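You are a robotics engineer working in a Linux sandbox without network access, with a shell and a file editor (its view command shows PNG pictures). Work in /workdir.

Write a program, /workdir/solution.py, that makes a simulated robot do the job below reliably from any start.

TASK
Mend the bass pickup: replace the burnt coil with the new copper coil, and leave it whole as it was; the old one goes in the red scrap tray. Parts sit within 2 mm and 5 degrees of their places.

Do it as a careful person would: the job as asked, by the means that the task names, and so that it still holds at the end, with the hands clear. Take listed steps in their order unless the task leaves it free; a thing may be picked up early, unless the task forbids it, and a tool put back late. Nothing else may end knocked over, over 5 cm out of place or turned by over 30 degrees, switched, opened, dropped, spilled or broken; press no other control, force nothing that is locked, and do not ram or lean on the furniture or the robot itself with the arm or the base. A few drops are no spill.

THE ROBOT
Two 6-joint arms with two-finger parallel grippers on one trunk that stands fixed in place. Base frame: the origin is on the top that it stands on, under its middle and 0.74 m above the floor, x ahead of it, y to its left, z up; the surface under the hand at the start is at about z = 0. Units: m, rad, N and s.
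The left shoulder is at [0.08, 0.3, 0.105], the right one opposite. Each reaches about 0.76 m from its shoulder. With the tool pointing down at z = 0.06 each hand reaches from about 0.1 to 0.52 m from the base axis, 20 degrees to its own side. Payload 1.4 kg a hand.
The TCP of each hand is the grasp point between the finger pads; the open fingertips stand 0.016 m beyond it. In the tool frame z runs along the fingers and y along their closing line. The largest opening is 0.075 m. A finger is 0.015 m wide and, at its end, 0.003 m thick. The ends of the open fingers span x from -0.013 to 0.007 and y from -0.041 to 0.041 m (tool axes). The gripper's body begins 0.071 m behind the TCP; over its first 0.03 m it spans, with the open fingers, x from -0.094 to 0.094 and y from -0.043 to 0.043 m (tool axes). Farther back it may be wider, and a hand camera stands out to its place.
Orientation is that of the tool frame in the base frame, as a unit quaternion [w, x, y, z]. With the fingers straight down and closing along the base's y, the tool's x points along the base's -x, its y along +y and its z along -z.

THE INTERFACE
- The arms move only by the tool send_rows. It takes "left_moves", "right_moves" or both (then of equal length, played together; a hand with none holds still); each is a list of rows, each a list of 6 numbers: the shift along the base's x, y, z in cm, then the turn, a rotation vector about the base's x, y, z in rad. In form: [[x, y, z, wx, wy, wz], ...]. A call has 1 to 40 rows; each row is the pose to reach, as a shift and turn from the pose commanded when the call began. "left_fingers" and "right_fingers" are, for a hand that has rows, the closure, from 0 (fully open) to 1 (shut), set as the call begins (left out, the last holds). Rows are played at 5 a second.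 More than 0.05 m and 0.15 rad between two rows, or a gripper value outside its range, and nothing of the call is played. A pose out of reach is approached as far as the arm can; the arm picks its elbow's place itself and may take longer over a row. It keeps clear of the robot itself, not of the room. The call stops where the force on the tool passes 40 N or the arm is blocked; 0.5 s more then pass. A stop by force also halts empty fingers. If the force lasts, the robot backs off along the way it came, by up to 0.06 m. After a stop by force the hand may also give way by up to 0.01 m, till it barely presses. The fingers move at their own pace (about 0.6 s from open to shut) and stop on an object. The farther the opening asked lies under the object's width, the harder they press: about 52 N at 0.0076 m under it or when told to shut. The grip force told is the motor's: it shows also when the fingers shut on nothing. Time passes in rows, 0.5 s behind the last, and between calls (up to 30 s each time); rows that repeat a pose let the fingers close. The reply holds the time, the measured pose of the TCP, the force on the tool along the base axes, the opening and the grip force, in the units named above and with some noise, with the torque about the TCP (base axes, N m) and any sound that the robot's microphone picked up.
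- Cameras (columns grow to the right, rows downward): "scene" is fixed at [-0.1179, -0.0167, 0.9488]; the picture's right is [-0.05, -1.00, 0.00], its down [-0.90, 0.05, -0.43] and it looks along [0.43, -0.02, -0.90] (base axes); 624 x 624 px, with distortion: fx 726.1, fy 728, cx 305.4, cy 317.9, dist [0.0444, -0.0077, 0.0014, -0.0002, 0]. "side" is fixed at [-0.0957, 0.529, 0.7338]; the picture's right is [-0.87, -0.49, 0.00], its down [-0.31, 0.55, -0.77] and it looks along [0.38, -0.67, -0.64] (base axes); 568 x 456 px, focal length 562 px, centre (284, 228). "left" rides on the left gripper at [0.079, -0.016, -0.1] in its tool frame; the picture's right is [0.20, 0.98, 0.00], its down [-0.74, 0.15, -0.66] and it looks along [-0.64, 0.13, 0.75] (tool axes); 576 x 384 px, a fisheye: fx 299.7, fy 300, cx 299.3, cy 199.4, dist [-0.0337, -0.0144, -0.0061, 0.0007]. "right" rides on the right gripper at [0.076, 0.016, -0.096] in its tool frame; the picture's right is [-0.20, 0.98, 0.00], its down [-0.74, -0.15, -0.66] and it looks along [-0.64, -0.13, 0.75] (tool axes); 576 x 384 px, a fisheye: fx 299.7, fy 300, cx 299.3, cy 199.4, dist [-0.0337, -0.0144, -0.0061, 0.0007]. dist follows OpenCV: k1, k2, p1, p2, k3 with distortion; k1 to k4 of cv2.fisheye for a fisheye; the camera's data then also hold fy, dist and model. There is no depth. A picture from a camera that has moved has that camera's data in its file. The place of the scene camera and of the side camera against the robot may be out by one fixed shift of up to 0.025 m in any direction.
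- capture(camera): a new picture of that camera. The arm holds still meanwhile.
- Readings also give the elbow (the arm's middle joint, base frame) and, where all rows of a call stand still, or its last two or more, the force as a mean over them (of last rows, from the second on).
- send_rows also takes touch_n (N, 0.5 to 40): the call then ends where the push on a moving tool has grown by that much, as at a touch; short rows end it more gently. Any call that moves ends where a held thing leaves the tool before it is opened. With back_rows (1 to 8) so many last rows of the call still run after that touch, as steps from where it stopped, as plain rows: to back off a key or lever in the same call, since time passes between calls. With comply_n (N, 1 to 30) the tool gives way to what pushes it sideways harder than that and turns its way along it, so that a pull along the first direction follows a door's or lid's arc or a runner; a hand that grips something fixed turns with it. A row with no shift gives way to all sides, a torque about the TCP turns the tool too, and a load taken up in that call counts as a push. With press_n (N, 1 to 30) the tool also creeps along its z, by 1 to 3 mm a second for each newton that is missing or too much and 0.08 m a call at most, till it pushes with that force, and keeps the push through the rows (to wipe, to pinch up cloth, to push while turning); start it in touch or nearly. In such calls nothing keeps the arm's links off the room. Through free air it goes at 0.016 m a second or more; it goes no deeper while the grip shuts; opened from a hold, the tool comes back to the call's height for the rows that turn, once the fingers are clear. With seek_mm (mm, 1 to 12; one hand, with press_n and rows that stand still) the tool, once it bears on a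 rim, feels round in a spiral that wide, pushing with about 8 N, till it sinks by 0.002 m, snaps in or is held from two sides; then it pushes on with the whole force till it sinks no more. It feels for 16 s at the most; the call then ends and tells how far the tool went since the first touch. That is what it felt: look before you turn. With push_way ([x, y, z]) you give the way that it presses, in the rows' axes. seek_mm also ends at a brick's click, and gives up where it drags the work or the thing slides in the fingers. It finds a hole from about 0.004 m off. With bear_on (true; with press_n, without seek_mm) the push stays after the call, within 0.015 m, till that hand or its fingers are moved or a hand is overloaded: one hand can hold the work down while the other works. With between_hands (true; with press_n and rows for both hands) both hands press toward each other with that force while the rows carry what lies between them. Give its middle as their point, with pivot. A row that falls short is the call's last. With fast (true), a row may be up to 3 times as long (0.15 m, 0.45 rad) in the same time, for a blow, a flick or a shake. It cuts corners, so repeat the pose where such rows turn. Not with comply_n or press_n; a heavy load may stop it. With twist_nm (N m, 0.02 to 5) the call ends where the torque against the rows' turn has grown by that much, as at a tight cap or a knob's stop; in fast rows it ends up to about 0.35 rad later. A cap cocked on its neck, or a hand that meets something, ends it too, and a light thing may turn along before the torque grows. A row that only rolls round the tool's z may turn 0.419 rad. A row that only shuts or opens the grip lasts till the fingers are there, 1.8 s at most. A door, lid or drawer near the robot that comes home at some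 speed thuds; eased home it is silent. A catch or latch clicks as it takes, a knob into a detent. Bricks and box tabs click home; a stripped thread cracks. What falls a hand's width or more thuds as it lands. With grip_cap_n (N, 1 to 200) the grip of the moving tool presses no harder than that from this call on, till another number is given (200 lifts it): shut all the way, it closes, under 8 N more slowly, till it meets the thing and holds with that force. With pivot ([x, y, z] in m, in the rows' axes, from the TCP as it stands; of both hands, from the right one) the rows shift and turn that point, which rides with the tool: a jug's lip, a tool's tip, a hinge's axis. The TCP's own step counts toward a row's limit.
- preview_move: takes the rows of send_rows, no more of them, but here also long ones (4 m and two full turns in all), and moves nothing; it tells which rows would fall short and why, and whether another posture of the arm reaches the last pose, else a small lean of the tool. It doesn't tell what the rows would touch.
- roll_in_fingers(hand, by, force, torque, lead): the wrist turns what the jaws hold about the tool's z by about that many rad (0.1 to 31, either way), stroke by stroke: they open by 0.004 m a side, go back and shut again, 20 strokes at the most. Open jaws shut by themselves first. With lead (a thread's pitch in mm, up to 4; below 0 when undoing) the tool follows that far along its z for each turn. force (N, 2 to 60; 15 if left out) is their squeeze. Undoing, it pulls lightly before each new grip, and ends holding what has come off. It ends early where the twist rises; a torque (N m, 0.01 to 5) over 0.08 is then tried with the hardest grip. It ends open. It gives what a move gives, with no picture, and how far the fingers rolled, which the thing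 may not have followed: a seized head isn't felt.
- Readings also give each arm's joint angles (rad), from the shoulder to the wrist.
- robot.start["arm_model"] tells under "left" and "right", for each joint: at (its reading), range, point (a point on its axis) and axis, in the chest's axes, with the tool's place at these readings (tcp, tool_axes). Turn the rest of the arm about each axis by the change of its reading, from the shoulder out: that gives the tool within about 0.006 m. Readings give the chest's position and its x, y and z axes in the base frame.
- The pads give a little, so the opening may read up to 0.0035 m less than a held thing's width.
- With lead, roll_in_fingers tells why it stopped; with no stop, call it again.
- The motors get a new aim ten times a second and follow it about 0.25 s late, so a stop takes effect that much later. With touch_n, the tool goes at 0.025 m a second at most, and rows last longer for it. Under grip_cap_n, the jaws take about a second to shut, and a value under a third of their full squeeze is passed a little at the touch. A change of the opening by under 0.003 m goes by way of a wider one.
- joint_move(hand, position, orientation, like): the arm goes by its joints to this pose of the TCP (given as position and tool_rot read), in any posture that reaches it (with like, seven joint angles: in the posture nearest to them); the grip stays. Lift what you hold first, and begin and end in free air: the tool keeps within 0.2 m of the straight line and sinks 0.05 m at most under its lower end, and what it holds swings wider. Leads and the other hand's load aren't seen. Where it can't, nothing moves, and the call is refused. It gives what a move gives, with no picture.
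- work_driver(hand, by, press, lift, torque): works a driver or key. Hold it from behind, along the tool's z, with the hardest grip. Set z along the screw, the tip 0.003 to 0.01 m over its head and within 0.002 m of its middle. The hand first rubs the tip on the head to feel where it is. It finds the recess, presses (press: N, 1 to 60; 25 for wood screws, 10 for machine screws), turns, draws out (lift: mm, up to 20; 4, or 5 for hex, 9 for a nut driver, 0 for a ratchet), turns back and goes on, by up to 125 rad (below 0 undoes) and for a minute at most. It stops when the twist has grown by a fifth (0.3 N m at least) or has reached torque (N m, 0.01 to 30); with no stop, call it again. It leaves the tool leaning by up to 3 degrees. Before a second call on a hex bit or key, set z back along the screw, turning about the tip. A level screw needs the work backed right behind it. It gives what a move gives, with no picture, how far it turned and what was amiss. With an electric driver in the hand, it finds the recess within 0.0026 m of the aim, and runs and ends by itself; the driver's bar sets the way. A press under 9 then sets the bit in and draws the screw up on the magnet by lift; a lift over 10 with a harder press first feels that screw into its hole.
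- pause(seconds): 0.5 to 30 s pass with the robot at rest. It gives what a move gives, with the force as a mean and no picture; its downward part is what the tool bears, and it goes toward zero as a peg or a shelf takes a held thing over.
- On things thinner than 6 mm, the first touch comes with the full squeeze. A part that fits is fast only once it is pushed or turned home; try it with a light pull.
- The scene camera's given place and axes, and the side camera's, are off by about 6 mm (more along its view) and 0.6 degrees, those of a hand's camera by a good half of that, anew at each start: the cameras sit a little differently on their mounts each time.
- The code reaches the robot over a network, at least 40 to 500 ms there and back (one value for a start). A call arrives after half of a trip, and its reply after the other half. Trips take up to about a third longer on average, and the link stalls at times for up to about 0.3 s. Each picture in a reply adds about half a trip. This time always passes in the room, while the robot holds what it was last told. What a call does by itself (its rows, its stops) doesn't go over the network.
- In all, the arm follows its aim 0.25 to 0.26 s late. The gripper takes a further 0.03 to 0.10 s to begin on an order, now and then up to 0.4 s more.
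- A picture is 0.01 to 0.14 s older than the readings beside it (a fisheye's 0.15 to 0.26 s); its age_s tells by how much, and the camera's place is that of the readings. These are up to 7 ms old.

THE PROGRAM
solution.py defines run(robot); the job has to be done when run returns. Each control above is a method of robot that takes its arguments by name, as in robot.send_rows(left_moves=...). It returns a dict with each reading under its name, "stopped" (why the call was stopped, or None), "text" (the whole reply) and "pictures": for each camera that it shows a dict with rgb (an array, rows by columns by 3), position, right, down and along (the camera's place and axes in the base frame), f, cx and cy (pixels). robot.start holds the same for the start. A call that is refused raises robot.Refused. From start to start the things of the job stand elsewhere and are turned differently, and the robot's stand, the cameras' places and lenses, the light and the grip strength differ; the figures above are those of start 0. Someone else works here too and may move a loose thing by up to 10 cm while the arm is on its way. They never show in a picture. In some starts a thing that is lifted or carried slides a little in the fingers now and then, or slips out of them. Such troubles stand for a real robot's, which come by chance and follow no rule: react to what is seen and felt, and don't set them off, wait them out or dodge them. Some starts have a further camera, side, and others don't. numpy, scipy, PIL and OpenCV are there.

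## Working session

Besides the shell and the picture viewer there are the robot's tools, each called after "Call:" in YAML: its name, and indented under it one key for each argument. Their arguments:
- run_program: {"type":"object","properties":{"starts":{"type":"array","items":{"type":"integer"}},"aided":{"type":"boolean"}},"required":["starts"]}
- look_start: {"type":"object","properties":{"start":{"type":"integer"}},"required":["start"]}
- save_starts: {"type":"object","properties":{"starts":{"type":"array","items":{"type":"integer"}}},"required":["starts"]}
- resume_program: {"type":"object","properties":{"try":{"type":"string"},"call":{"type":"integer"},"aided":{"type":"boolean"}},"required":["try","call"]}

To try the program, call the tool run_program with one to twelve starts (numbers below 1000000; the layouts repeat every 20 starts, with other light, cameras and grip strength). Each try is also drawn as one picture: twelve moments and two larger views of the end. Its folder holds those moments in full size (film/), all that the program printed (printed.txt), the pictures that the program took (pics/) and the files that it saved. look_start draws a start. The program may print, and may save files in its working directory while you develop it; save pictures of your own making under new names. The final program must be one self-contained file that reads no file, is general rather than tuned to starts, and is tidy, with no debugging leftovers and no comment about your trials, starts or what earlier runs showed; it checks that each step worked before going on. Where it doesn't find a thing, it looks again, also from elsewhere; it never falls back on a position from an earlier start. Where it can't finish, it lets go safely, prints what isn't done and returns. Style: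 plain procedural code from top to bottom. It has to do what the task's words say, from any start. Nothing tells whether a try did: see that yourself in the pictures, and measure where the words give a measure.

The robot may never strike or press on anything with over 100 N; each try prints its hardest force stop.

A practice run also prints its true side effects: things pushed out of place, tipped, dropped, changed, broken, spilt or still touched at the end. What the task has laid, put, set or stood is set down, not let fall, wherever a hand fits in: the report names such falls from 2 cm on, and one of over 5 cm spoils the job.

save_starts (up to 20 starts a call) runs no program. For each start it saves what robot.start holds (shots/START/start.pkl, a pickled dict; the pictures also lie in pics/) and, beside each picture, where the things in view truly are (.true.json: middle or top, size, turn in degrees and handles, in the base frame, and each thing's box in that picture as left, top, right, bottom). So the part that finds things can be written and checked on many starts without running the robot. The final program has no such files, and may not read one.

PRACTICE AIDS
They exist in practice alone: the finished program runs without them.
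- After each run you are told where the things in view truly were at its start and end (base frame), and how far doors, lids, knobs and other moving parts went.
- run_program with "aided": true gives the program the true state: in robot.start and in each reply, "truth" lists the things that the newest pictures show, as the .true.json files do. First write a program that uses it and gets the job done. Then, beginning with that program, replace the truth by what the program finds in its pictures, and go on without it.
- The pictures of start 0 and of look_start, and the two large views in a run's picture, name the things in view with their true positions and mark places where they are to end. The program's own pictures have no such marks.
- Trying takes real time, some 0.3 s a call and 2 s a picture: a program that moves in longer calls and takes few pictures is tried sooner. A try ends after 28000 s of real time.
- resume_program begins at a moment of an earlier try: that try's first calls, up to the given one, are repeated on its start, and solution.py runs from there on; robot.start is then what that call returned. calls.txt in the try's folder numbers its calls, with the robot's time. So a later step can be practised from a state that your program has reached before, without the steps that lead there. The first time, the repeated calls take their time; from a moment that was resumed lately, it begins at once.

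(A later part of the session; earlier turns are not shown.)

```bash
cd /workdir && cat src/f_job.py
```

```text
# ---------------------------------------------------------------- handling the parts

def grip_on(part, pose, lean=0):
    """The tool's pose for gripping a part, with the camera over the x end of pose; it may lean toward an end."""
    middle = level(*apply(pose, (0, 0, part.height / 2)), heading_of(pose))
    height = part.height / 2 - part.bite + FINGERTIP + 8 * abs(lean)
    return middle @ frame((-30 * lean, 0, height)) @ OVER @ frame(turn=(0, lean, 0))


def ways_to_grip(part, pose):
    """A part's pose and the same turned end for end, first the one in which it can go on the pins."""
    if not part.keyed:
        pose = facing(pose)
    elif HOLDER.reversed:
        pose = pose @ END_FOR_END
    return [pose, pose @ END_FOR_END]


def choose_grip(part):
    """The way and the lean in which the hand gets at a loose part clear of the robot's own body."""
    ways = ways_to_grip(part, part.pose)
    for way in ways:
        if can_travel(grip_on(part, way)):
            return way, 0
    for way in ways:
        leans = [lean for lean in np.arange(-24, 25, 4) * DEG if can_travel(grip_on(part, way, lean))]
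        if leans:
            return way, np.median(sorted(leans, key=abs)[:3])
    raise Unfinished(f"the {part.name} is out of reach")


def hovering(grip, part):
    """The pose over a grip in which the fingers are clear of the part and of the things around it."""
    around = [grip @ frame((0, y, 0)) for y in (-12, 0, 12)]
    return raised(grip, max(part.bite + 20, 6 - clearance(around, part.width + 20, part).min()))


def lower_to(goal, pace=6):
    """Move down to a pose. False if something is in the way."""
    glide(goal, pace, learn=False)
    return not arm.stopped and arm.tool[2, 3] < goal[2, 3] + 7


def roomy_grip(part, grip):
    """The nearest grip along a part at which both fingers get down beside it, and their opening; or None."""
    options = [(x, y, -z, spare) for x in (0, -14, 14, -28, 28) for z in (0, 2)
               for y, spare in ((0, 20), (-3, 16), (3, 16), (0, 11), (-1.5, 9), (1.5, 9))]
    for *shift, spare in sorted(options, key=lambda option: np.abs(option) @ [1, 1, 10, -1.5]):
        if clearance([grip @ frame(shift)], part.width + spare, part)[0] > 0.3:
            return grip @ frame(shift), part.width + spare
    return None


def screen_grip(way, lean):
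    """Like roomy_grip, but a hemmed-in screen may be pinched by one rim, and one that leans far over is not gripped."""
    roll = np.arctan2(way[2, 1], way[2, 2])
    room = roomy_grip(SCREEN, grip_on(SCREEN, way, lean)) if abs(roll) < 25 * DEG else None
    if abs(roll) < 16 * DEG and (room is None or room[1] < SCREEN.width + 12):
        set_attitude(SCREEN, PINCHED)
        rims = [way @ frame((0, y, 0), (-roll, 0, 0)) for y in (RIM, -RIM)]
        pinches = [pinch for rim in rims if (pinch := roomy_grip(SCREEN, grip_on(SCREEN, rim, lean)))]
        if pinches:
            return max(pinches, key=lambda pinch: pinch[1])
        set_attitude(SCREEN, SCREEN.attitudes[0])
    return room


def nudge(part):
    """Push a part that lies too close to something into the open: by an end, or the screen from inside its channel."""
    grip = grip_on(part, facing(part.pose))
    ends = apply(inv(grip) @ part.pose, [(x, 0, part.height / 2) for x in (-part.length / 2, part.length / 2)])
    pushes = [((x + np.sign(x) * 13, 0, min(z + 2, grip[2, 3] - 2) - FINGERTIP), (-np.sign(x) * along, across, 0))
              for x, _, z in ends for along, across in ((42, 24), (42, -24), (48, 0), (78, 0), (108, 0))
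              if abs(across) < 2 * part.width]
    if part is SCREEN and not part.toppled:
        grooves = apply(inv(grip) @ part.pose, [(0, 6, 0), (0, -6, 0)])
        pushes = [((0, y, z - FINGERTIP), (0, np.sign(y) * (35 if is_flat(part) else 15), 0))
                  for _, y, z in grooves if z > grooves[:, 2].max() - 2]
    options = []
    for start, shift in pushes:
        stroke = [grip @ frame(start + share * np.array(shift)) for share in np.linspace(0, 1, 5)]
        after = [grip @ frame(shift * np.array([0.9, 0.7, 0]) + [x, 0, 0]) for x in (-28, 28)]
        merit = (np.minimum(clearance(stroke, 0, part), 2).mean() - norm(shift) / 200
                 + np.minimum(clearance(after, part.width + 20, part), 2).max())
        options.append((merit if reachable(stroke[0]) and reachable(stroke[-1]) else -np.inf, stroke))
    stroke = max(options, key=lambda option: option[0])[1]
    set_fingers(0)
    if travel(hovering(stroke[0], part)) and lower_to(stroke[0]):
        follow(path_through(stroke, pace=4), learn=False)
        part.pose = frame(stroke[-1][:3, 3] - stroke[0][:3, 3]) @ part.pose
    glide(hovering(arm.tool, part))


def held_pose():
    return arm.tool @ arm.grip


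def approach_on_pins(part):
    """Hover over the top part on the pins. Returns the tool's pose to grip it, or None if it is not seen there."""
    travel(raised(grip_on(part, HOLDER.pose), PIN_TOP + 12 - part.height + part.bite))
    view = look()
    seen = recognise(view, part, [seat_of(part)], ON_PINS, 0.4) if see_holder(view) else None
    if seen is None:
        return None
    if part is WHITE and not HOLDER.known:
        HOLDER.reversed, HOLDER.known = (inv(HOLDER.pose) @ seen)[0, 0] < 0, True
    part.pose = aligned(seat_of(part), seen)
    return grip_on(part, aligned(part.pose, HOLDER.pose))


def approach_loose(part):
    """Hover over a loose part, following it if it has been moved. Returns the tool's pose to grip it, or None."""
    for _ in range(4):
        see_surroundings(part)
        way, lean = choose_grip(part)
        travel(hovering(grip_on(part, way, lean), part))
        view, last = look(), part.pose
        if not see_loose(view, part, last[:2, 3]):
            if is_parked(part):
                find(part)
            return None
        moved = offset_of(way, aligned(part.pose, way))
        if norm(moved[:2]) < 8 and abs(moved[5]) < 8 * DEG and not (part.keyed and part.pose[:3, 0] @ last[:3, 0] < 0):
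            break
    else:
        return None
    way = aligned(part.pose, way)
    room = screen_grip(way, lean) if part is SCREEN and not part.toppled else roomy_grip(part, grip_on(part, way, lean))
    if room is None:
        nudge(part)
        return None
    grip, opening = room
    if opening < arm.gap - 3:
        set_fingers(opening)
    if norm(grip[:2, 3] - arm.tool[:2, 3]) > 12:
        glide(hovering(grip, part))
    return grip


def take(part):
    """Grip a part and lift it clear. Returns a view of it in the hand, or None if it is not there."""
    set_fingers(part.width + 20)
    goal = approach_on_pins(part) if is_in(part, stack) else approach_loose(part)
    if goal is None:
        return None
    for height, pace, tolerance in ((part.bite + 6, 10, 2.5), (0, 6, 1.3)):
        if not lower_to(raised(goal, height), pace):
            glide(hovering(arm.tool, part))
            return None
        settle(raised(goal, height), tolerance)
    set_fingers(0)
    arm.held, arm.grip = part, inv(arm.tool) @ part.pose
    if holding():
        if is_in(part, stack):
            stack.pop()
        glide(raised(goal, max(20, headroom(goal))), pace=6, learn=False)
    if holding():
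        view = look()
        if see_held(view):
            return view
        if part.pinched:                # the opening does not tell a thin rim from nothing
            glide(raised(goal, part.bite), pace=6, learn=False)
            let_go()
    return None


def let_go():
    part = arm.held
    part.pose, arm.held = held_pose(), None
    send([arm.joints])
    set_fingers(part.width + 20)
    glide(raised(arm.tool, part.bite + 18))


def set_down(pose):
    """Carry the part in the hand to a pose on a surface and lay it there. True if it was laid."""
    if not travel(raised(pose, 12) @ inv(arm.grip)):
        return False
    see_held(look())
    glide(raised(aligned(pose, held_pose()), -2) @ inv(arm.grip), pace=4, learn=False)
    if not holding() or held_pose()[2, 3] > pose[2, 3] + 5:
        return False
    let_go()
    return True


def held_by_wrong_end():
    return arm.held.keyed and (arm.grip[0, 0] < 0) != HOLDER.reversed


def lay_aside(view):
    """Lay the part near the holder, so that it can then be gripped as it goes on the pins. True if it was laid."""
    part, near = arm.held, HOLDER.pose[:2, 3]
    turns = [0]
    if held_by_wrong_end():
        near, turns = (near + arm.tool[:2, 3]) / 2, sorted(arm.joints[5] + np.array([-90, 90]) * DEG, key=abs)
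    for turn in turns:
        for spot in free_spots(view, near, heading_of(held_pose()) + turn)[:150]:
            grips = spot @ inv(arm.grip), grip_on(part, ways_to_grip(part, spot)[0])
            if all(reachable(raised(grip, 50), margin=0.1) for grip in grips):
                return set_down(spot)
    return False


def roll_upright(view):
    """Set a toppled part, held with its top toward +y, on its edge and pull it over. True if it was let go.

    The screen is only tipped a little and not pulled, so that it can fall on its plate but not on its rims.
    """
    part, near = arm.held, HOLDER.pose[:2, 3]
    tilt, spare, pull = (17, 20, frame((0, 0, 25))) if part is SCREEN else (45, 5, frame((0, -45, 8)))
    tilted = frame((0, part.width / 2, -1.5), (tilt * DEG, 0, 0)) @ frame((0, part.width / 2, 0))
    for turn in (-90, -130, -50, -170, -10):
        for spot in free_spots(view, near, swing_to(near) + turn * DEG)[:240:3]:
            goal, end = spot @ tilted @ inv(arm.grip), spot @ pull @ tilted @ inv(arm.grip)
            if (reachable(raised(grip_on(part, facing(spot)), 60), margin=0.1)
                    and clearance([goal, end], arm.gap + 6, part).min() > 4 and can_travel(goal) and can_travel(end)):
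                if not travel(raised(goal, 12)):
                    return False
                glide(goal, pace=4, learn=False)
                part.pose, arm.held = spot, None
                set_fingers(part.width + spare)
                glide(end, pace=3, learn=False)
                travel(overlooking(spot, 95))
                return True
    return False


def park(view, lay=lay_aside):
    """Lay the part in the hand on a bare place of the table, looking around for one if need be."""
    for x, y in ((-110, 0), (0, -80), (0, 80), (110, 0), (-110, -80), (0, 0)):
        if lay(view) or not holding():
            return
        travel(level(*apply(HOLDER.pose, (x, y, 0))[:2], 85, heading_of(HOLDER.pose)) @ OVER)
        if not holding():
            return
        view = look()
    raise Unfinished(f"there is no room for the {arm.held.name}")


def top_direction(part, origin):
    """Where the top of a toppled part faces: the cover shows it by its holes, the others fell away from origin."""
    if part is not COVER:
        return part.pose[:3, 3] - origin
    travel(overlooking(part.pose, 88, 90 * DEG))
    view = look()
    seen = sight(view, part, part.pose[:2, 3], 25, LOOSE)
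    pose = part.pose if seen is None else seen
    pose = pose if (inv(pose) @ view.place)[1, 3] > 0 else pose @ END_FOR_END
    near_side = [(part.width / 2, part.height / 2 + z) for z in (-3, 0, 3)]
    return pose[:3, 1] * (1 if shows_holes(view, pose, near_side) else -1)


def stand_up(part, origin):
    top = top_direction(part, origin)
    across = part.pose[:3, 1] * np.sign(part.pose[:3, 1] @ top)
    view = take(part)
    if view is not None:
        if held_pose()[:3, 1] @ across < 0:
            arm.grip = arm.grip @ END_FOR_END
        park(view, roll_upright)


def scrap(view):
    """Lay the part in the hand along the middle of the tray."""
    for _ in range(4):
        if not travel(overlooking(TRAY.pose, 64)):
            return
        last, seen = TRAY.pose, sight(look(), TRAY, TRAY.pose[:2, 3], 110, least=0.5)
        if seen is None:
            need(TRAY)
            continue
        TRAY.pose = seen
        if norm(seen[:2, 3] - last[:2, 3]) < 15:
            set_down(aligned(level(*TRAY.pose[:2, 3], TRAY_FLOOR, heading_of(TRAY.pose)), held_pose()))
            return


def over_pins(height, x=0, y=0):
    """The tool's pose that holds the part in line with the pins, its foot at this height."""
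    ends = END_FOR_END if arm.grip[0, 0] < 0 else np.eye(4)
    return HOLDER.pose @ frame((x, y, height)) @ ends @ inv(arm.grip)


def foot_height():
    return (inv(HOLDER.pose) @ held_pose())[2, 3]


def see_both():
    view = look()
    return holding() and see_holder(view) and see_held(view)


def line_up(height):
    """Steer the part in the hand by sight till its holes are over the pins."""
    for _ in range(4):
        if not see_both():
            return False
        miss = offset_of(over_pins(height) @ arm.grip, held_pose())
        if abs(miss[0]) < 0.6 and abs(miss[1]) + 30 * abs(miss[5]) < 0.7 and abs(miss[2]) < 1.6 and norm(miss[3:5]) < 1.2 * DEG:
            break
        settle(over_pins(height), 0.45)
    return holding()


def circle_at(height):
    """Circle with the part in the hand pushed toward this height, so that its holes find the pins."""
    circle = [(1.3 * np.cos(angle), 1.3 * np.sin(angle)) for angle in np.arange(8) * 45 * DEG]
    sway([over_pins(height, x, y) for x, y in circle + [(0, 0)]])


def slide_down(part):
    """Lower the part along the pins in stages, circling where it catches. True if it went all the way."""
    for low in [*np.arange(PIN_TOP - 5, part.seat + 4, -9), part.seat - 3]:
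        enough = max(low + 2.8, part.seat + 1.6)
        sway([over_pins(height) for height in np.linspace(foot_height(), low, 4)[1:]])
        if holding() and foot_height() > enough:
            circle_at(low - 2)
        if not holding() or foot_height() > enough + 1.5:
            return False
    return True


def press_home(part):
    """Work the cover off the tips of the pins, which it meets only at the end. True if the part is seen to be down."""
    for _ in range(3):
        if not see_both():
            return False
        if part is not COVER or foot_height() < part.seat + 0.2:
            return foot_height() < part.seat + 3
        circle_at(part.seat - 5)
    return see_both() and norm(offset_of(seat_of(part), held_pose())[:3]) < 1.4


def fit(view):
    """Put the part in the hand on the pins. One that is not held well for that is laid down for a new grip."""
    part, hover = arm.held, PIN_TOP + 3
    if part.pinched or held_by_wrong_end() or tilt_of(arm.grip @ OVER) > 7 * DEG or abs(arm.grip[0, 3]) > 12:
        park(view)
        return
    for _ in range(4):
        if not travel(over_pins(hover + 2)) or not line_up(hover):
            return
        if slide_down(part) and press_home(part):
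            let_go()
        if not holding():
            return
        glide(over_pins(hover + 2), pace=4, learn=False)
        if not holding():
            return


def is_parked(part):
    return not is_in(part, stack) and not part.toppled and is_flat(part)


def is_scrapped(part):
    corners = apply(inv(TRAY.pose) @ part.pose, part.body)
    return (np.abs(corners[:, :2]) < [TRAY.length / 2, TRAY.width / 2]).all() and corners[:, 2].min() < TRAY.height / 2


def is_fitted(part):
    return is_in(part, stack) and (not part.keyed or part.pose[:3, 0] @ seat_of(part)[:3, 0] > 0)


def bring(part, put, is_there):
    """Take a part and put it away until it is seen to be there."""
    origin = part.pose[:3, 3]
    for _ in range(12):
        if part.toppled and part is not BURNT:
            stand_up(part, origin)
        elif not is_there(part):
            origin = part.pose[:3, 3]
            view = take(part)
            if view is not None:
                put(view)
        if holding():
            park(look())
        if arm.gap < part.width + 15:
            set_fingers(part.width + 20)
        locate(part)
        if is_there(part):
            return
    raise Unfinished(f"the {part.name} could not be brought to its place")


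def withdraw(home):
    """Lay down what is still in the hand and move it clear."""
    try:
        if holding():
            park(look())
    except Unfinished:
        if holding():
            glide(raised(arm.tool, -held_pose()[2, 3]), pace=4, learn=False, touch_n=8)
            let_go()
    set_fingers(75)
    travel(home)


def run(robot):
    start_arm(robot)
    arm.mount, arm.held = inv(arm.tool) @ given_place(robot.start["pictures"]["right"]), None
    home = raised(arm.tool, 20)
    HOLDER.pose = None
    HOLDER.reversed = HOLDER.known = False
    stack[:] = [BURNT, SCREEN, WHITE, COVER]
    steps = [(part, park, is_parked, f"lift off the {part.name}") for part in (COVER, WHITE, SCREEN)]
    steps += [(BURNT, scrap, is_scrapped, "lay the burnt coil in the scrap tray")]
    steps += [(part, fit, is_fitted, f"fit the {part.name}") for part in (COPPER, SCREEN, WHITE, COVER)]
    steps += [(BURNT, scrap, is_scrapped, "see that the burnt coil is still in the tray")]
    try:
        calibrate()
        for part in stack:
            part.pose = seat_of(part)
        need(TRAY)
        need(COPPER)
        while steps:
            bring(*steps[0][:3])
            steps.pop(0)
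        print("The pickup is mended and the burnt coil is in the scrap tray.")
    except (Unfinished, robot.Refused) as reason:
        print(f"Stopped: {reason}. Not done: {', '.join(step[3] for step in steps)}.")
    try:
        withdraw(home)
    except (Unfinished, robot.Refused) as reason:
        print(f"The hand could not be moved clear: {reason}.")
```

```bash
cd /workdir && cat src/a_head.py src/e_look.py
```

```text
"""Mend the bass pickup.

The right hand lifts the cover, the white coil and the steel screen off the pole pins and
parks them, lays the burnt coil in the scrap tray, and stacks the copper coil, the screen,
the white coil and the cover back on the pins. Things are located by fitting their outlines
to the pictures, and every grasp and fit is steered and checked with the hand camera.

Lengths are in mm, angles in rad, poses are 4 x 4 matrices. A part's frame has its origin
under its middle, x along the row of holes (to a coil's round end) and z up.
"""
from types import SimpleNamespace

import cv2
import numpy as np
from scipy.ndimage import map_coordinates
from scipy.optimize import least_squares
from scipy.spatial import ConvexHull
from scipy.spatial.transform import Rotation

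DEG = np.pi / 180
inv = np.linalg.inv
norm = np.linalg.norm


# ---------------------------------------------------------------- poses

def frame(shift=(0, 0, 0), turn=(0, 0, 0)):
    T = np.eye(4)
    T[:3, :3] = cv2.Rodrigues(np.array(turn, float))[0]
    T[:3, 3] = shift
    return T


def level(x, y, z, heading):
    return frame((x, y, z), (0, 0, heading))


def turn_of(T):
    return Rotation.from_matrix(T[:3, :3]).as_rotvec()


def heading_of(T):
    return np.arctan2(T[1, 0], T[0, 0])


def tilt_of(T):
    return np.arccos(np.clip(T[2, 2], -1, 1))


def offset_of(A, B):
    """Shift and turn that lead from A to B, in the axes of A."""
    D = inv(A) @ B
    return np.r_[D[:3, 3], turn_of(D)]


def apply(T, points):
    return np.asarray(points, float) @ T[:3, :3].T + T[:3, 3]


def wrap(angle):
    return (angle + np.pi) % (2 * np.pi) - np.pi


OVER = frame(turn=(np.pi, 0, 0))        # a level frame -> the tool pointing down, and back
END_FOR_END = frame(turn=(0, 0, np.pi))


def raised(pose, height):
    return frame((0, 0, height)) @ pose


def aligned(pose, like):
    """The pose, turned end for end if that makes it point like the other."""
    return pose if pose[:3, 0] @ like[:3, 0] > 0 else pose @ END_FOR_END




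# ---------------------------------------------------------------- what is where
# Each thing's pose is where it was last seen or laid. stack lists the parts on the pins.

PARTS = [BURNT, COPPER, SCREEN, WHITE, COVER]
ON_TABLE = np.array([8, 8, 1.5, 0.6 * DEG, 0.6 * DEG, 5 * DEG])
ON_PINS = np.array([1, 1, 2, 0.7 * DEG, 1.5 * DEG, DEG])
LOOSE = np.array([8, 8, 8, 6 * DEG, 8 * DEG, 6 * DEG])
ROUGH = np.array([20, 20, 20, 5 * DEG, 5 * DEG, 8 * DEG])
HEADINGS = np.arange(0, 180, 4) * DEG
TABLE_MIDDLE = (260, -130)
LOOKOUTS = [(170, -230), (330, -330), (380, -170), (330, -10), (190, 30), (230, -400)]
stack = []


class Unfinished(Exception):
    """The job cannot go on."""


def is_in(thing, things):
    return any(thing is other for other in things)


def seat_of(part, height=None):
    """A part's pose on the pins, or with its foot at a given height above them."""
    turned = END_FOR_END if HOLDER.reversed and part.keyed else np.eye(4)
    return HOLDER.pose @ frame((0, 0, part.seat if height is None else height)) @ turned


def bodies_near(thing, holder=None):
    """What may hide a thing: the pins, the parts on them and the part in the hand."""
    holder = HOLDER.pose if holder is None else holder
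    bodies = []
    if arm.held is not None and thing is not arm.held:
        bodies.append(apply(arm.tool @ arm.grip, arm.held.body))
    if thing is HOLDER and holder is not None:
        bodies += [apply(holder, part.body + [0, 0, part.seat]) for part in stack]
        bodies += [apply(holder, pin) for pin in PINS]
    elif is_in(thing, stack) and thing.seat + thing.height < PIN_TOP - 5:
        bodies += [apply(holder, np.maximum(pin, [-99, -99, thing.seat + thing.face + 3])) for pin in PINS]
    return bodies


def floor_at(points, handled):
    """How high the known things but the one being handled stand under these points; -inf over bare table."""
    bodies = [apply(HOLDER.pose, body) for body in HOLDER_BODIES] + [apply(TRAY.pose, body) for body in TRAY_BODIES]
    bodies += [apply(part.pose, part.body) for part in PARTS if part is not handled]
    heights = np.full(points.shape[:-1], -np.inf)
    for body in bodies:
        sides = ConvexHull(body[:, :2]).equations
        over = (points[..., :2] @ sides[:, :2].T + sides[:, 2]).max(-1) < 1.5
        heights[over] = np.maximum(heights[over], body[:, 2].max())
    return heights


def is_occupied(thing, pose):
    """Whether another loose part lies in line where this one seems to be, so that it is the other that was seen."""
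    loose = [part for part in PARTS if not is_in(part, [arm.held, *stack])]
    return is_in(thing, loose) and any(
        (np.abs(offset_of(other.pose, pose)[:3]) < [65, 6, max(6, other.height - 3)]).all()
        and abs(other.pose[:3, 0] @ pose[:3, 0]) > 0.95 for other in loose if other is not thing)


def clearance(tools, gap, handled):
    """How far the hand stays above the known things at each of these poses of the tool."""
    points = np.array([apply(tool, hand_points(gap)) for tool in tools])
    return (points[..., 2] - floor_at(points, handled)).min(1)


def look():
    picture = arm.robot.capture(camera="right")["pictures"]["right"]
    view = new_view(picture, arm.tool @ arm.mount)
    view.hidden = [apply(arm.tool, body) for body in finger_bodies(arm.gap)]
    return view


def best_fit(view, thing, guesses, spread):
    """The best fit of a thing near one of the guesses: its score in outline and colour, and its pose."""
    fits = [(0, None)]
    for guess in guesses:
        pose = guess
        for reaches in ((7, 5, 3), (3, 2, 1.5)):
            bodies = bodies_near(thing, pose if thing is HOLDER else None)
            pose, share = fit_pose(view, thing, pose, guess, spread, bodies, reaches)
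        if thing.keyed:
            turned, other = fit_pose(view, thing, pose @ END_FOR_END, guess @ END_FOR_END, spread, bodies, (2, 1.5))
            pose, share = (turned, other) if other > share else (pose, share)
        if not is_occupied(thing, pose):
            fits.append((share * (1 if thing is arm.held else colour_share(view, thing, pose, bodies)), pose))
    return max(fits, key=lambda fit: fit[0])


def recognise(view, thing, guesses, spread, least=0.55):
    """A thing's pose near one of the guesses; None where it fits at none."""
    score, pose = best_fit(view, thing, guesses, spread)
    return pose if score > least else None


def sight(view, thing, centre, radius, spread=ON_TABLE, least=0.55):
    """Search a picture for a thing that lies on the table within radius of centre."""
    return recognise(view, thing, search(view, thing, centre, radius, HEADINGS, 0, bodies_near(None)), spread, least)


def askew_guesses(view, part, centre):
    """Poses in which a part may lean against a known thing or lie on top of it."""
    face = frame((0, 0, part.face))
    tilts = [(roll, pitch) for roll in (-25, 0, 25) for pitch in (-12, 0, 12)] + [(0, -24), (0, 24)]
    if part is SCREEN and not part.toppled:
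        tilts += [(-50, 0), (50, 0)]
    return [pose @ face @ frame(turn=(roll * DEG, pitch * DEG, 0)) @ inv(face)
            for z in (0, 10, 21, 35, 50) for pose in search(view, part, centre, 90, HEADINGS, z, count=2)
            if z == 0 or floor_at(apply(pose, part.body * [1.1, 1.5, 1]), part).max() > z - 15
            for roll, pitch in tilts]


def facing(pose):
    """Of a thing's two ends, the pose with x toward the one that the wrist turns to more easily."""
    return min((pose, pose @ END_FOR_END), key=lambda T: abs(joints_for(T @ OVER)[5]))


def above(pose, height):
    """The tool pointing down over a thing, along its length."""
    return level(*pose[:2, 3], height, heading_of(facing(pose))) @ OVER


def overlooking(pose, height=115, turn=0):
    """The tool's pose that brings a thing well into the hand camera's picture, seen along it or turned."""
    return above(level(*pose[:3, 3], heading_of(pose) + turn), height) @ frame((25, 0, 0))


def holding():
    """Whether the part is still between the fingers; if not, it is noted where it was lost."""
    part = arm.held
    if part is not None and not -4 < arm.gap - part.width < 2:
        print(f"The {part.name} is not in the fingers.")
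        part.pose, arm.held = arm.tool @ arm.grip, None
    return arm.held is not None


def headroom(tool):
    """How much higher the tool has to be to travel. A part is carried low, and raised only over the pins."""
    if arm.held is None:
        return 72 + FINGERTIP - tool[2, 3]
    x, y, z = apply(inv(HOLDER.pose) @ tool @ arm.grip, arm.held.body).T
    distance = np.hypot(np.maximum(np.abs(x) - 43, 0), y).min()
    return np.clip(PIN_TOP + 22 - distance, 38, PIN_TOP + 7) - z.min()


def route_to(goal, extra=0):
    start, end = arm.joints, joints_for(goal)
    count = int(max(norm(goal[:3, 3] - arm.tool[:3, 3]) / 19, np.abs(end - start).max() / 0.115)) + 1
    poses = []
    for share in np.linspace(0, 1, count + 1):
        pose = tool_at(start + share * (end - start))
        pose[:3, 3] = arm.tool[:3, 3] + share * (goal[:3, 3] - arm.tool[:3, 3])
        pose[2, 3] += max(0, headroom(pose)) + extra
        poses.append(pose)
    return path_through([poses[0], *poses, poses[-1], goal, goal])


def travel(goal):
    """Up to a safe height, across, and down to a pose. False if it is not reached, or a part is lost on the way."""
    loaded = arm.held is not None
    for extra in (0, 30, 0):
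        follow(route_to(goal, extra))
        if loaded and not holding():
            return False
        if not arm.stopped:
            return True
        inward = TABLE_MIDDLE - arm.tool[:2, 3]
        if arm.fell_short and norm(goal[:2, 3] - arm.tool[:2, 3]) > 30:
            glide(frame((*(40 * inward / norm(inward)), 0)) @ arm.tool, learn=False)
    return False


def can_travel(goal):
    """Whether the arm reaches a pose, clear of the robot's own body."""
    if not reachable(goal):
        return False
    rows = rows_for(arm.command, route_to(goal)[::-3][::-1])
    return "fall short" not in arm.robot.preview_move(right_moves=rows)["text"]


def on_bare_table(view, thing, centre, radius):
    """Where a picture shows a thing with table around it, which tells it from the drawings on the leaflet."""
    pose = sight(view, thing, centre, radius, ROUGH * [1, 1, 1, 0.2, 0.2, 1], 0.35)
    if pose is None:
        return None
    rim = box_points(-thing.length / 2, thing.length / 2, thing.width / 2 + 14, 0, 0)
    return pose if likeness(view, colours_at(view, project(view, [rim], pose)), None).mean() > 0.15 else None


def hints(thing):
    """Places where a thing may be, from the overhead camera and from looking around with the hand."""
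    for lookout in [None] + LOOKOUTS:
        if lookout is not None:
            travel(level(*lookout, 140, swing_to(lookout) + np.pi) @ OVER)
            yield on_bare_table(look(), thing, lookout, 200)
        picture = arm.robot.capture(camera="scene")["pictures"]["scene"]
        yield on_bare_table(new_view(picture, given_place(picture)), thing, TABLE_MIDDLE, 330)


def find(thing, spread=ON_TABLE):
    """Find a thing on the table and see it from straight above. True if it is found."""
    for hint in hints(thing):
        if hint is not None and reachable(above(hint, 60)):
            travel(overlooking(hint))
            pose = sight(look(), thing, hint[:2, 3], 120, spread)
            if pose is not None:
                thing.pose = pose
                return True
    return False


def need(thing, spread=ON_TABLE):
    if not find(thing, spread):
        raise Unfinished(f"the {thing.name} was not found")


def calibrate():
    """Find the holder, and from several views of it and of the fingers the arm's and the camera's errors."""
    need(HOLDER, ROUGH)
    HOLDER.pose = facing(HOLDER.pose)
    given, mounts, views = arm.mount, [], []
    for x, y, z, turn in ((10, 0, 125, 0), (10, -90, 125, 0), (-10, -30, 115, -70), (-20, -10, 115, -130),
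                          (0, 70, 120, -40), (10, 0, 100, 0)):
        goal = level(*HOLDER.pose[:2, 3], 0, heading_of(HOLDER.pose)) @ level(x, y, z, turn * DEG) @ OVER
        if not reachable(goal @ frame((0, 0, 30))):
            continue
        travel(goal)
        view = look()
        guesses = search(view, HOLDER, HOLDER.pose[:2, 3], 35, heading_of(HOLDER.pose) + np.arange(-9, 10, 3) * DEG, count=2)
        pose = recognise(view, HOLDER, guesses, ROUGH, 0.6)
        if pose is None:
            continue
        views.append((arm.joints, inv(view.place) @ pose))
        mount, share = fit_mount(view, arm.gap, given)
        if share > 0.6:
            mounts.append(offset_of(given, mount))
            middle = np.median(mounts, axis=0)
            arm.mount = given @ frame(middle[:3], middle[3:])

        def misses(unknown):
            holder = level(*unknown[5:7], 0, unknown[7])
            seen = [offset_of(holder, kinematics(joints + np.r_[0, unknown[:5]])[0] @ arm.mount @ place) for joints, place in views]
            return np.r_[(np.array(seen) / [1, 1, 0.6, 0.012, 0.008, 0.005]).ravel(), unknown[:5] / [0.03, 0.03, 0.05, 0.05, 0.08]]

        unknown = least_squares(misses, np.r_[arm.offsets[1:], HOLDER.pose[:2, 3], heading_of(HOLDER.pose)], loss="soft_l1").x
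        arm.offsets = np.r_[0, unknown[:5]]
        arm.tool = tool_at(arm.joints)
        HOLDER.pose = level(*unknown[5:7], 0, unknown[7])
    if len(views) < 3 or not mounts:
        raise Unfinished("the hand camera could not be calibrated on the holder")


def see_holder(view):
    """Refit the holder, which takes up the arm's error in this posture. True if it is seen."""
    guess, spread = level(*HOLDER.pose[:2, 3], 0, heading_of(HOLDER.pose)), np.array([4, 4, 1.5, 0.3 * DEG, 0.3 * DEG, DEG])
    pose = recognise(view, HOLDER, [guess], spread, 0.86)
    if pose is None:
        guesses = [guess @ frame((x, 0, 0)) for x in (0, -4, 4, -8, 8)] + search(
            view, HOLDER, guess[:2, 3], 15, heading_of(guess) + np.array([-2, 0, 2]) * DEG, 0, bodies_near(HOLDER), count=3)
        pose = recognise(view, HOLDER, guesses, spread, 0.5)
    if pose is not None:
        HOLDER.pose = pose
    return pose is not None


def see_held(view):
    """Refit the part in the hand, which may have slid or swung between the pads. True if it is seen."""
    part, spread = arm.held, np.array([3, 0.6, 2, 0.7 * DEG, 3 * DEG, 0.8 * DEG])
    pitch = np.arctan2(arm.grip[2, 0], abs(arm.grip[0, 0]))
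    ends = np.eye(4) if arm.grip[0, 0] > 0 else END_FOR_END
    grip = frame(arm.grip[:3, 3] * [1, part.pinched, 1]) @ OVER @ ends @ frame(turn=(0, pitch, 0))
    pose = recognise(view, part, [arm.tool @ grip], spread, 0.7)
    if pose is None:
        guesses = [arm.tool @ frame((x, 0, z)) @ grip @ frame(turn=(0, turn * DEG, 0))
                   for x in (0, -6, 6) for z in (0, 5) for turn in (0, -9, 9)]
        pose = recognise(view, part, guesses, spread * [1.5, 1, 1.5, 1, 2, 1], 0.45)
    if pose is not None:
        arm.grip = inv(arm.tool) @ pose
    return pose is not None


def is_flat(part):
    return abs(part.pose[2, 3]) < 7 and tilt_of(part.pose) < 3 * DEG


def see_loose(view, part, centre):
    """Refit a part that is off the pins, or find it on the table around centre. True if it is seen."""
    pose = recognise(view, part, [part.pose], ON_TABLE if is_flat(part) else LOOSE, 0.6 * part.pose[2, 2])
    if pose is None and not part.sideways:
        pose = sight(view, part, centre, 110, least=0.57)
    if pose is not None:
        part.pose = pose
    return pose is not None


def see_surroundings(part):
    """From above a loose part, see where it and the other loose parts near it lie now."""
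    centre = part.pose[:2, 3]
    travel(overlooking(part.pose, 95))
    view = look()
    for other in PARTS:
        if not is_in(other, stack) and norm(other.pose[:2, 3] - centre) < 180:
            see_loose(view, other, centre)


def lying_fits(view, part, guess, spread, least):
    """Score, attitude and pose of each good fit of a part, in any attitude, near the poses that guess() gives.

    The plain outline of a part on its side fits many things, so it counts for less.
    """
    fits = []
    for attitude in part.attitudes:
        set_attitude(part, attitude)
        score, pose = best_fit(view, part, guess(), spread)
        score *= 0.7 if part.sideways else 1
        if (score > least and apply(pose, part.body)[:, 2].min() > -6
                and not (part.sideways and shows_holes(view, pose, [(y, part.face) for y in range(-6, 7, 3)]))):
            fits.append((score, attitude, pose))
    return fits


def adopt(part, fits):
    """Give a part the attitude and pose of the best of these fits. False if there is none."""
    if fits:
        _, attitude, part.pose = max(fits, key=lambda fit: fit[0])
        set_attitude(part, attitude)
    return bool(fits)


def is_certain(fits):
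    return any(score > 0.65 and not attitude["sideways"] for score, attitude, _ in fits)


def nearby_fits(view, part, centre):
    """The good fits of a part around a place, flat on the table or askew."""
    fits = lying_fits(view, part, lambda: search(view, part, centre, 110, HEADINGS), ON_TABLE, 0.56)
    if not is_certain(fits):
        askew = lying_fits(view, part, lambda: askew_guesses(view, part, centre), LOOSE, 0.54)
        fits += [(0.9 * score, *rest) for score, *rest in askew]
    return fits


def is_seated(part):
    miss = offset_of(seat_of(part), aligned(part.pose, seat_of(part)))
    return norm(miss[:2]) < (1.2 if part is COVER else 2) and abs(miss[2]) < 1.8 and norm(miss[3:]) < 2.5 * DEG


def is_where_laid(view, part, last):
    """Whether a part is seen at its last place, be it on the pins or on the table."""
    if norm(last[:2, 3] - HOLDER.pose[:2, 3]) < 40:
        set_attitude(part, part.attitudes[0])
        stack.append(part)
        seen = recognise(view, part, [seat_of(part)], ON_PINS, 0.5) if see_holder(view) else None
        if seen is not None:
            part.pose = aligned(seen, last)
            if is_seated(part):
                return True
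        stack.pop()
    return adopt(part, lying_fits(view, part, lambda: [last], ON_TABLE if last[2, 3] < 8 else LOOSE, 0.58))


def locate(part):
    """With the hand empty, see where and how a part lies now: near its last place, or anywhere."""
    last, fits = part.pose, []
    if is_in(part, stack):
        stack.pop()
    if is_where_laid(look(), part, last):
        return
    for turn in (0, 50, -50):
        travel(overlooking(last, 95, turn * DEG))
        view = look()
        if is_where_laid(view, part, last):
            return
        fits += nearby_fits(view, part, last[:2, 3])
        if is_certain(fits):
            break
    if adopt(part, fits):
        return
    for attitude in part.attitudes:
        set_attitude(part, attitude)
        if not part.sideways and find(part):
            return
    raise Unfinished(f"the {part.name} was not found")


def free_spots(view, near, heading):
    """Poses in this view with bare table under a part and the open fingers, the nearest and roomiest first."""
    cell, half = 2.5, 110
    colours, valid = plan_view(view, near, half, 0, cell, bodies_near(None))
    grid = near + np.stack(np.meshgrid(*[np.arange(-half, half + 1) * cell] * 2), -1)
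    bare = cv2.medianBlur((valid & (likeness(view, colours, None) > 0.4)).astype(np.uint8), 3)
    bare[floor_at(grid, arm.held) > 0] = 0
    x, y = np.tensordot(level(0, 0, 0, -heading)[:2, :2], np.meshgrid(*[np.arange(-32, 33) * cell] * 2), 1)
    free, roomy = [cv2.erode(bare, ((np.abs(x) < 54) & (np.abs(y) < width)).astype(np.uint8), borderValue=0)[::3, ::3] > 0
                   for width in (36, 58)]
    grid = grid[::3, ::3]
    for robot_part, distance in (((0, 0), 150), (arm.points[0, :2], 190), (arm.points[0, :2] * [1, -1], 290)):
        free &= norm(grid - robot_part, axis=2) > distance
    cost = norm(grid - near, axis=2) - 70 * roomy
    return [level(*place, 0, heading) for place in grid[free][cost[free].argsort()]]
```

```bash
cd /workdir && cat src/d_arm.py; cat dev/tr.sh; cat dev/sum.sh
```

```text
# ---------------------------------------------------------------- the arm
# Friction makes each joint stop short of its command by its "play", so commands lead by that much.

JOINTS = [0, 1, 3, 4, 5, 6]             # the readings list one more joint, which never turns
GRIP_FORCE = 20
arm = SimpleNamespace()


def kinematics(joints):
    """Pose of the tool at these joint angles, and its Jacobian."""
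    T, lines = frame(arm.chest), []
    for axis, point, angle in zip(arm.axes, arm.points, joints - arm.zero):
        lines.append((T[:3, :3] @ axis, apply(T, point)))
        T = T @ frame(point, axis * angle) @ frame(-point)
    T = T @ arm.tcp
    axes, points = np.array(lines).transpose(1, 0, 2)
    return T, np.hstack([np.cross(axes, T[:3, 3] - points), axes]).T


def step_between(A, B):
    """Shift and turn from A to B in the base's axes."""
    return np.r_[B[:3, 3] - A[:3, 3], turn_of(B @ inv(A))]


def solve(pose, joints):
    for _ in range(30):
        T, jacobian = kinematics(joints)
        change = np.linalg.lstsq(jacobian, step_between(T, pose), rcond=None)[0]
        joints = joints + change / max(1, np.abs(change).max() / 0.3)
        if np.abs(change).max() < 1e-5:
            break
    return joints


def tool_at(joints):
    """Where the tool truly is at these readings."""
    return kinematics(joints + arm.offsets)[0]


def swing_to(place):
    """The direction from the arm's base to a place."""
    return np.arctan2(place[1] - arm.points[0, 1], place[0] - arm.points[0, 0])


def joints_for(pose):
    """Readings at which the tool truly is at a pose that points downward."""
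    swing = swing_to(pose[:2, 3])
    return solve(pose, np.array([swing, 0.2, 1.6, 1.35, np.pi / 2, wrap(swing + np.pi - heading_of(pose))])) - arm.offsets


def reachable(pose, margin=0):
    joints = joints_for(pose)
    return (norm(step_between(tool_at(joints), pose)) < 0.1
            and (joints > arm.limits[:, 0] + margin).all() and (joints < arm.limits[:, 1] - margin).all())


def read(reply):
    w, x, y, z = reply["right_tool_rot"]
    pose = frame(np.array(reply["right_position"]) * 1000, Rotation.from_quat([x, y, z, w]).as_rotvec())
    arm.joints = solve(pose, np.array(reply["right_joint angles"])[JOINTS])
    arm.tool = tool_at(arm.joints)
    arm.gap = reply["right_finger_gap"] * 1000
    arm.fell_short = any("out of reach" in key for key in reply)
    arm.stopped = reply["stopped"] or arm.fell_short


def start_arm(robot):
    model = robot.start["arm_model"]["right"]
    arm.robot = robot
    arm.chest = np.array(robot.start["chest position"]) * 1000
    arm.zero = np.array(model["at"])[JOINTS]
    arm.axes = np.array(model["axis"])[JOINTS]
    arm.axes /= norm(arm.axes, axis=1)[:, None]
    arm.points = np.array(model["point"])[JOINTS] * 1000
    arm.limits = np.array(model["range"])[JOINTS] + [0.04, -0.04]
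    arm.tcp = frame(np.array(model["tcp"]) * 1000, Rotation.from_matrix(np.array(model["tool_axes"]).T).as_rotvec())
    arm.offsets = np.zeros(6)
    arm.play = np.array([7, 19, 18, 12, 12, 16]) / 1000
    arm.doubt = np.full(6, 0.5)
    read(robot.start)
    arm.command = arm.joints.copy()


def rows_for(start, path):
    """The rows that lead from one joint command through others, with turns that run on past half a circle."""
    start, rows, last = kinematics(start)[0], [], np.zeros(3)
    for joints in path:
        step = step_between(start, kinematics(joints)[0])
        turn = step[3:]
        last = turn * (1 - 2 * np.pi / norm(turn)) if norm(turn - last) > np.pi else turn
        rows.append([*(step[:3] / 10).tolist(), *last.tolist()])
    return rows


def send(commands, **options):
    """Play a list of joint commands, in steps that a row can take."""
    steps = [arm.command]
    for joints in commands:
        size = step_between(kinematics(steps[-1])[0], kinematics(joints)[0])
        count = int(max(norm(size[:3]) / 42, norm(size[3:]) / 0.135)) + 1
        steps.extend(np.linspace(steps[-1], joints, count + 1)[1:])
    for first in range(0, len(steps) - 1, 40):
        read(arm.robot.send_rows(right_moves=rows_for(steps[first], steps[first + 1:first + 41]), **options))
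        if arm.stopped:
            arm.command, arm.doubt = arm.joints.copy(), np.ones(6)
            return
    arm.command = steps[-1].copy()


def follow(path, learn=True, **options):
    """Lead the joints along a list of joint angles; in free air, learn their play from the result."""
    commands, reached, side, run = [], arm.joints, np.zeros(6), np.zeros(6)
    for joints in path:
        moving = np.abs(joints - reached) > 0.0012
        way = np.where(moving, np.sign(joints - reached), side)
        run = np.where(way == side, run, 0) + np.abs(joints - reached) * moving
        reached, side = np.where(moving, joints, reached), way
        commands.append(joints + side * arm.play)
    send(commands, **options)
    if learn and not arm.stopped:
        clear = run > 0.012
        surprise = np.clip(arm.command - arm.joints - side * arm.play, -0.025, 0.025) * clear
        arm.command -= arm.doubt * surprise
        arm.play = np.clip(arm.play + 0.1 * (1 - arm.doubt) * side * surprise, 0.003, 0.035)
        arm.doubt = np.where(clear, np.maximum(0.15, arm.doubt / (1 + arm.doubt)), arm.doubt)


def path_through(poses, pace=20):
    """Joint angles that lead the tool through these poses, about pace mm apart."""
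    path = [arm.joints]
    for pose in poses:
        start, end = path[-1], joints_for(pose)
        count = int(max(norm(pose[:3, 3] - tool_at(start)[:3, 3]) / pace, np.abs(end - start).max() / 0.12)) + 1
        path.extend(np.linspace(start, end, count + 1)[1:])
    return [np.clip(joints, *arm.limits.T) for joints in path[1:]]


def glide(goal, pace=10, **options):
    """A short, straight move."""
    path = path_through([goal], pace)
    follow(path + path[-1:], **options)


def sway(poses):
    """Go through poses and come to rest at the last while rocking the joints, which undoes their friction.

    The joints rock against each other, so the tool hardly moves and gives way easily.
    """
    path = [joints_for(pose) for pose in poses] + [joints_for(poses[-1])] * 6
    excess = np.r_[np.full(len(poses), 0.004), np.linspace(0.003, -0.006, 6)]
    rocked = [joints + (-1) ** k * np.array([1, 1, -1, 1, 1, 1]) * (arm.play + extra)
              for k, (joints, extra) in enumerate(zip(path, excess))]
    send([*np.repeat(rocked, 2, axis=0), path[-1]])


def settle(goal, tolerance):
    """Bring the tool to a pose nearby in free air, to within tolerance at the ends of a part."""
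    for _ in range(3):
        miss = offset_of(goal, arm.tool)
        if norm([*miss[:2], 0.7 * miss[2], 30 * miss[5]]) < tolerance:
            return
        sway([goal])
        if not arm.stopped:
            arm.command, arm.doubt = arm.joints.copy(), np.full(6, 0.15)


def set_fingers(opening):
    send([arm.command] * 2, right_fingers=float(np.clip(1 - opening / 75, 0, 1)), grip_cap_n=GRIP_FORCE)
    if 0 < opening < arm.gap - 1.2:
        send([arm.command] * 7)
#!/bin/bash
# tr.sh run from to [extra grep -v pattern] : compact trace
awk -v a=$2 -v b=$3 '$1>=a && $1<=b' /workdir/runs/$1/trace.txt | grep -v -E "sway|fingers [0-9]{2} ->${4:+|$4}" | sed -E 's/ +/ /g; s/ \[[-0-9. ]+\|[-0-9. ]+\] gap/ gap/; s/ pic [0-9]+//' | awk '{k=$2 $3 $4; if ($2=="PREVIEW" && k==p) next; p=k; print}' | cut -c1-${W:-150}
#!/bin/bash
# sum.sh run... : one-paragraph summary of events per run
for r in "$@"; do echo "== $r"; grep -E "INJECT|STOPPED|BLOCKED|PRINT|Traceback|> stand_up|> nudge|< roll_upright True|> find (cover|white|steel|burnt)|> bring|< slide_down False" /workdir/runs/$r/trace.txt | sed -E 's/ +/ /g; s/^ //; s/stopped in row [0-9]+ \(right hand\): //; s/> bring //; s/ is_[a-z]*//; s/ (coil|steel)//g; s/\] \[.*/]/' | awk '{k=$2 $3 $4 $5; if (k==p) {n++; next}; if(n) printf "(x%d) ", n+1; n=0; p=k; printf "%s | ", substr($0,1,40)}'; echo; done
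```

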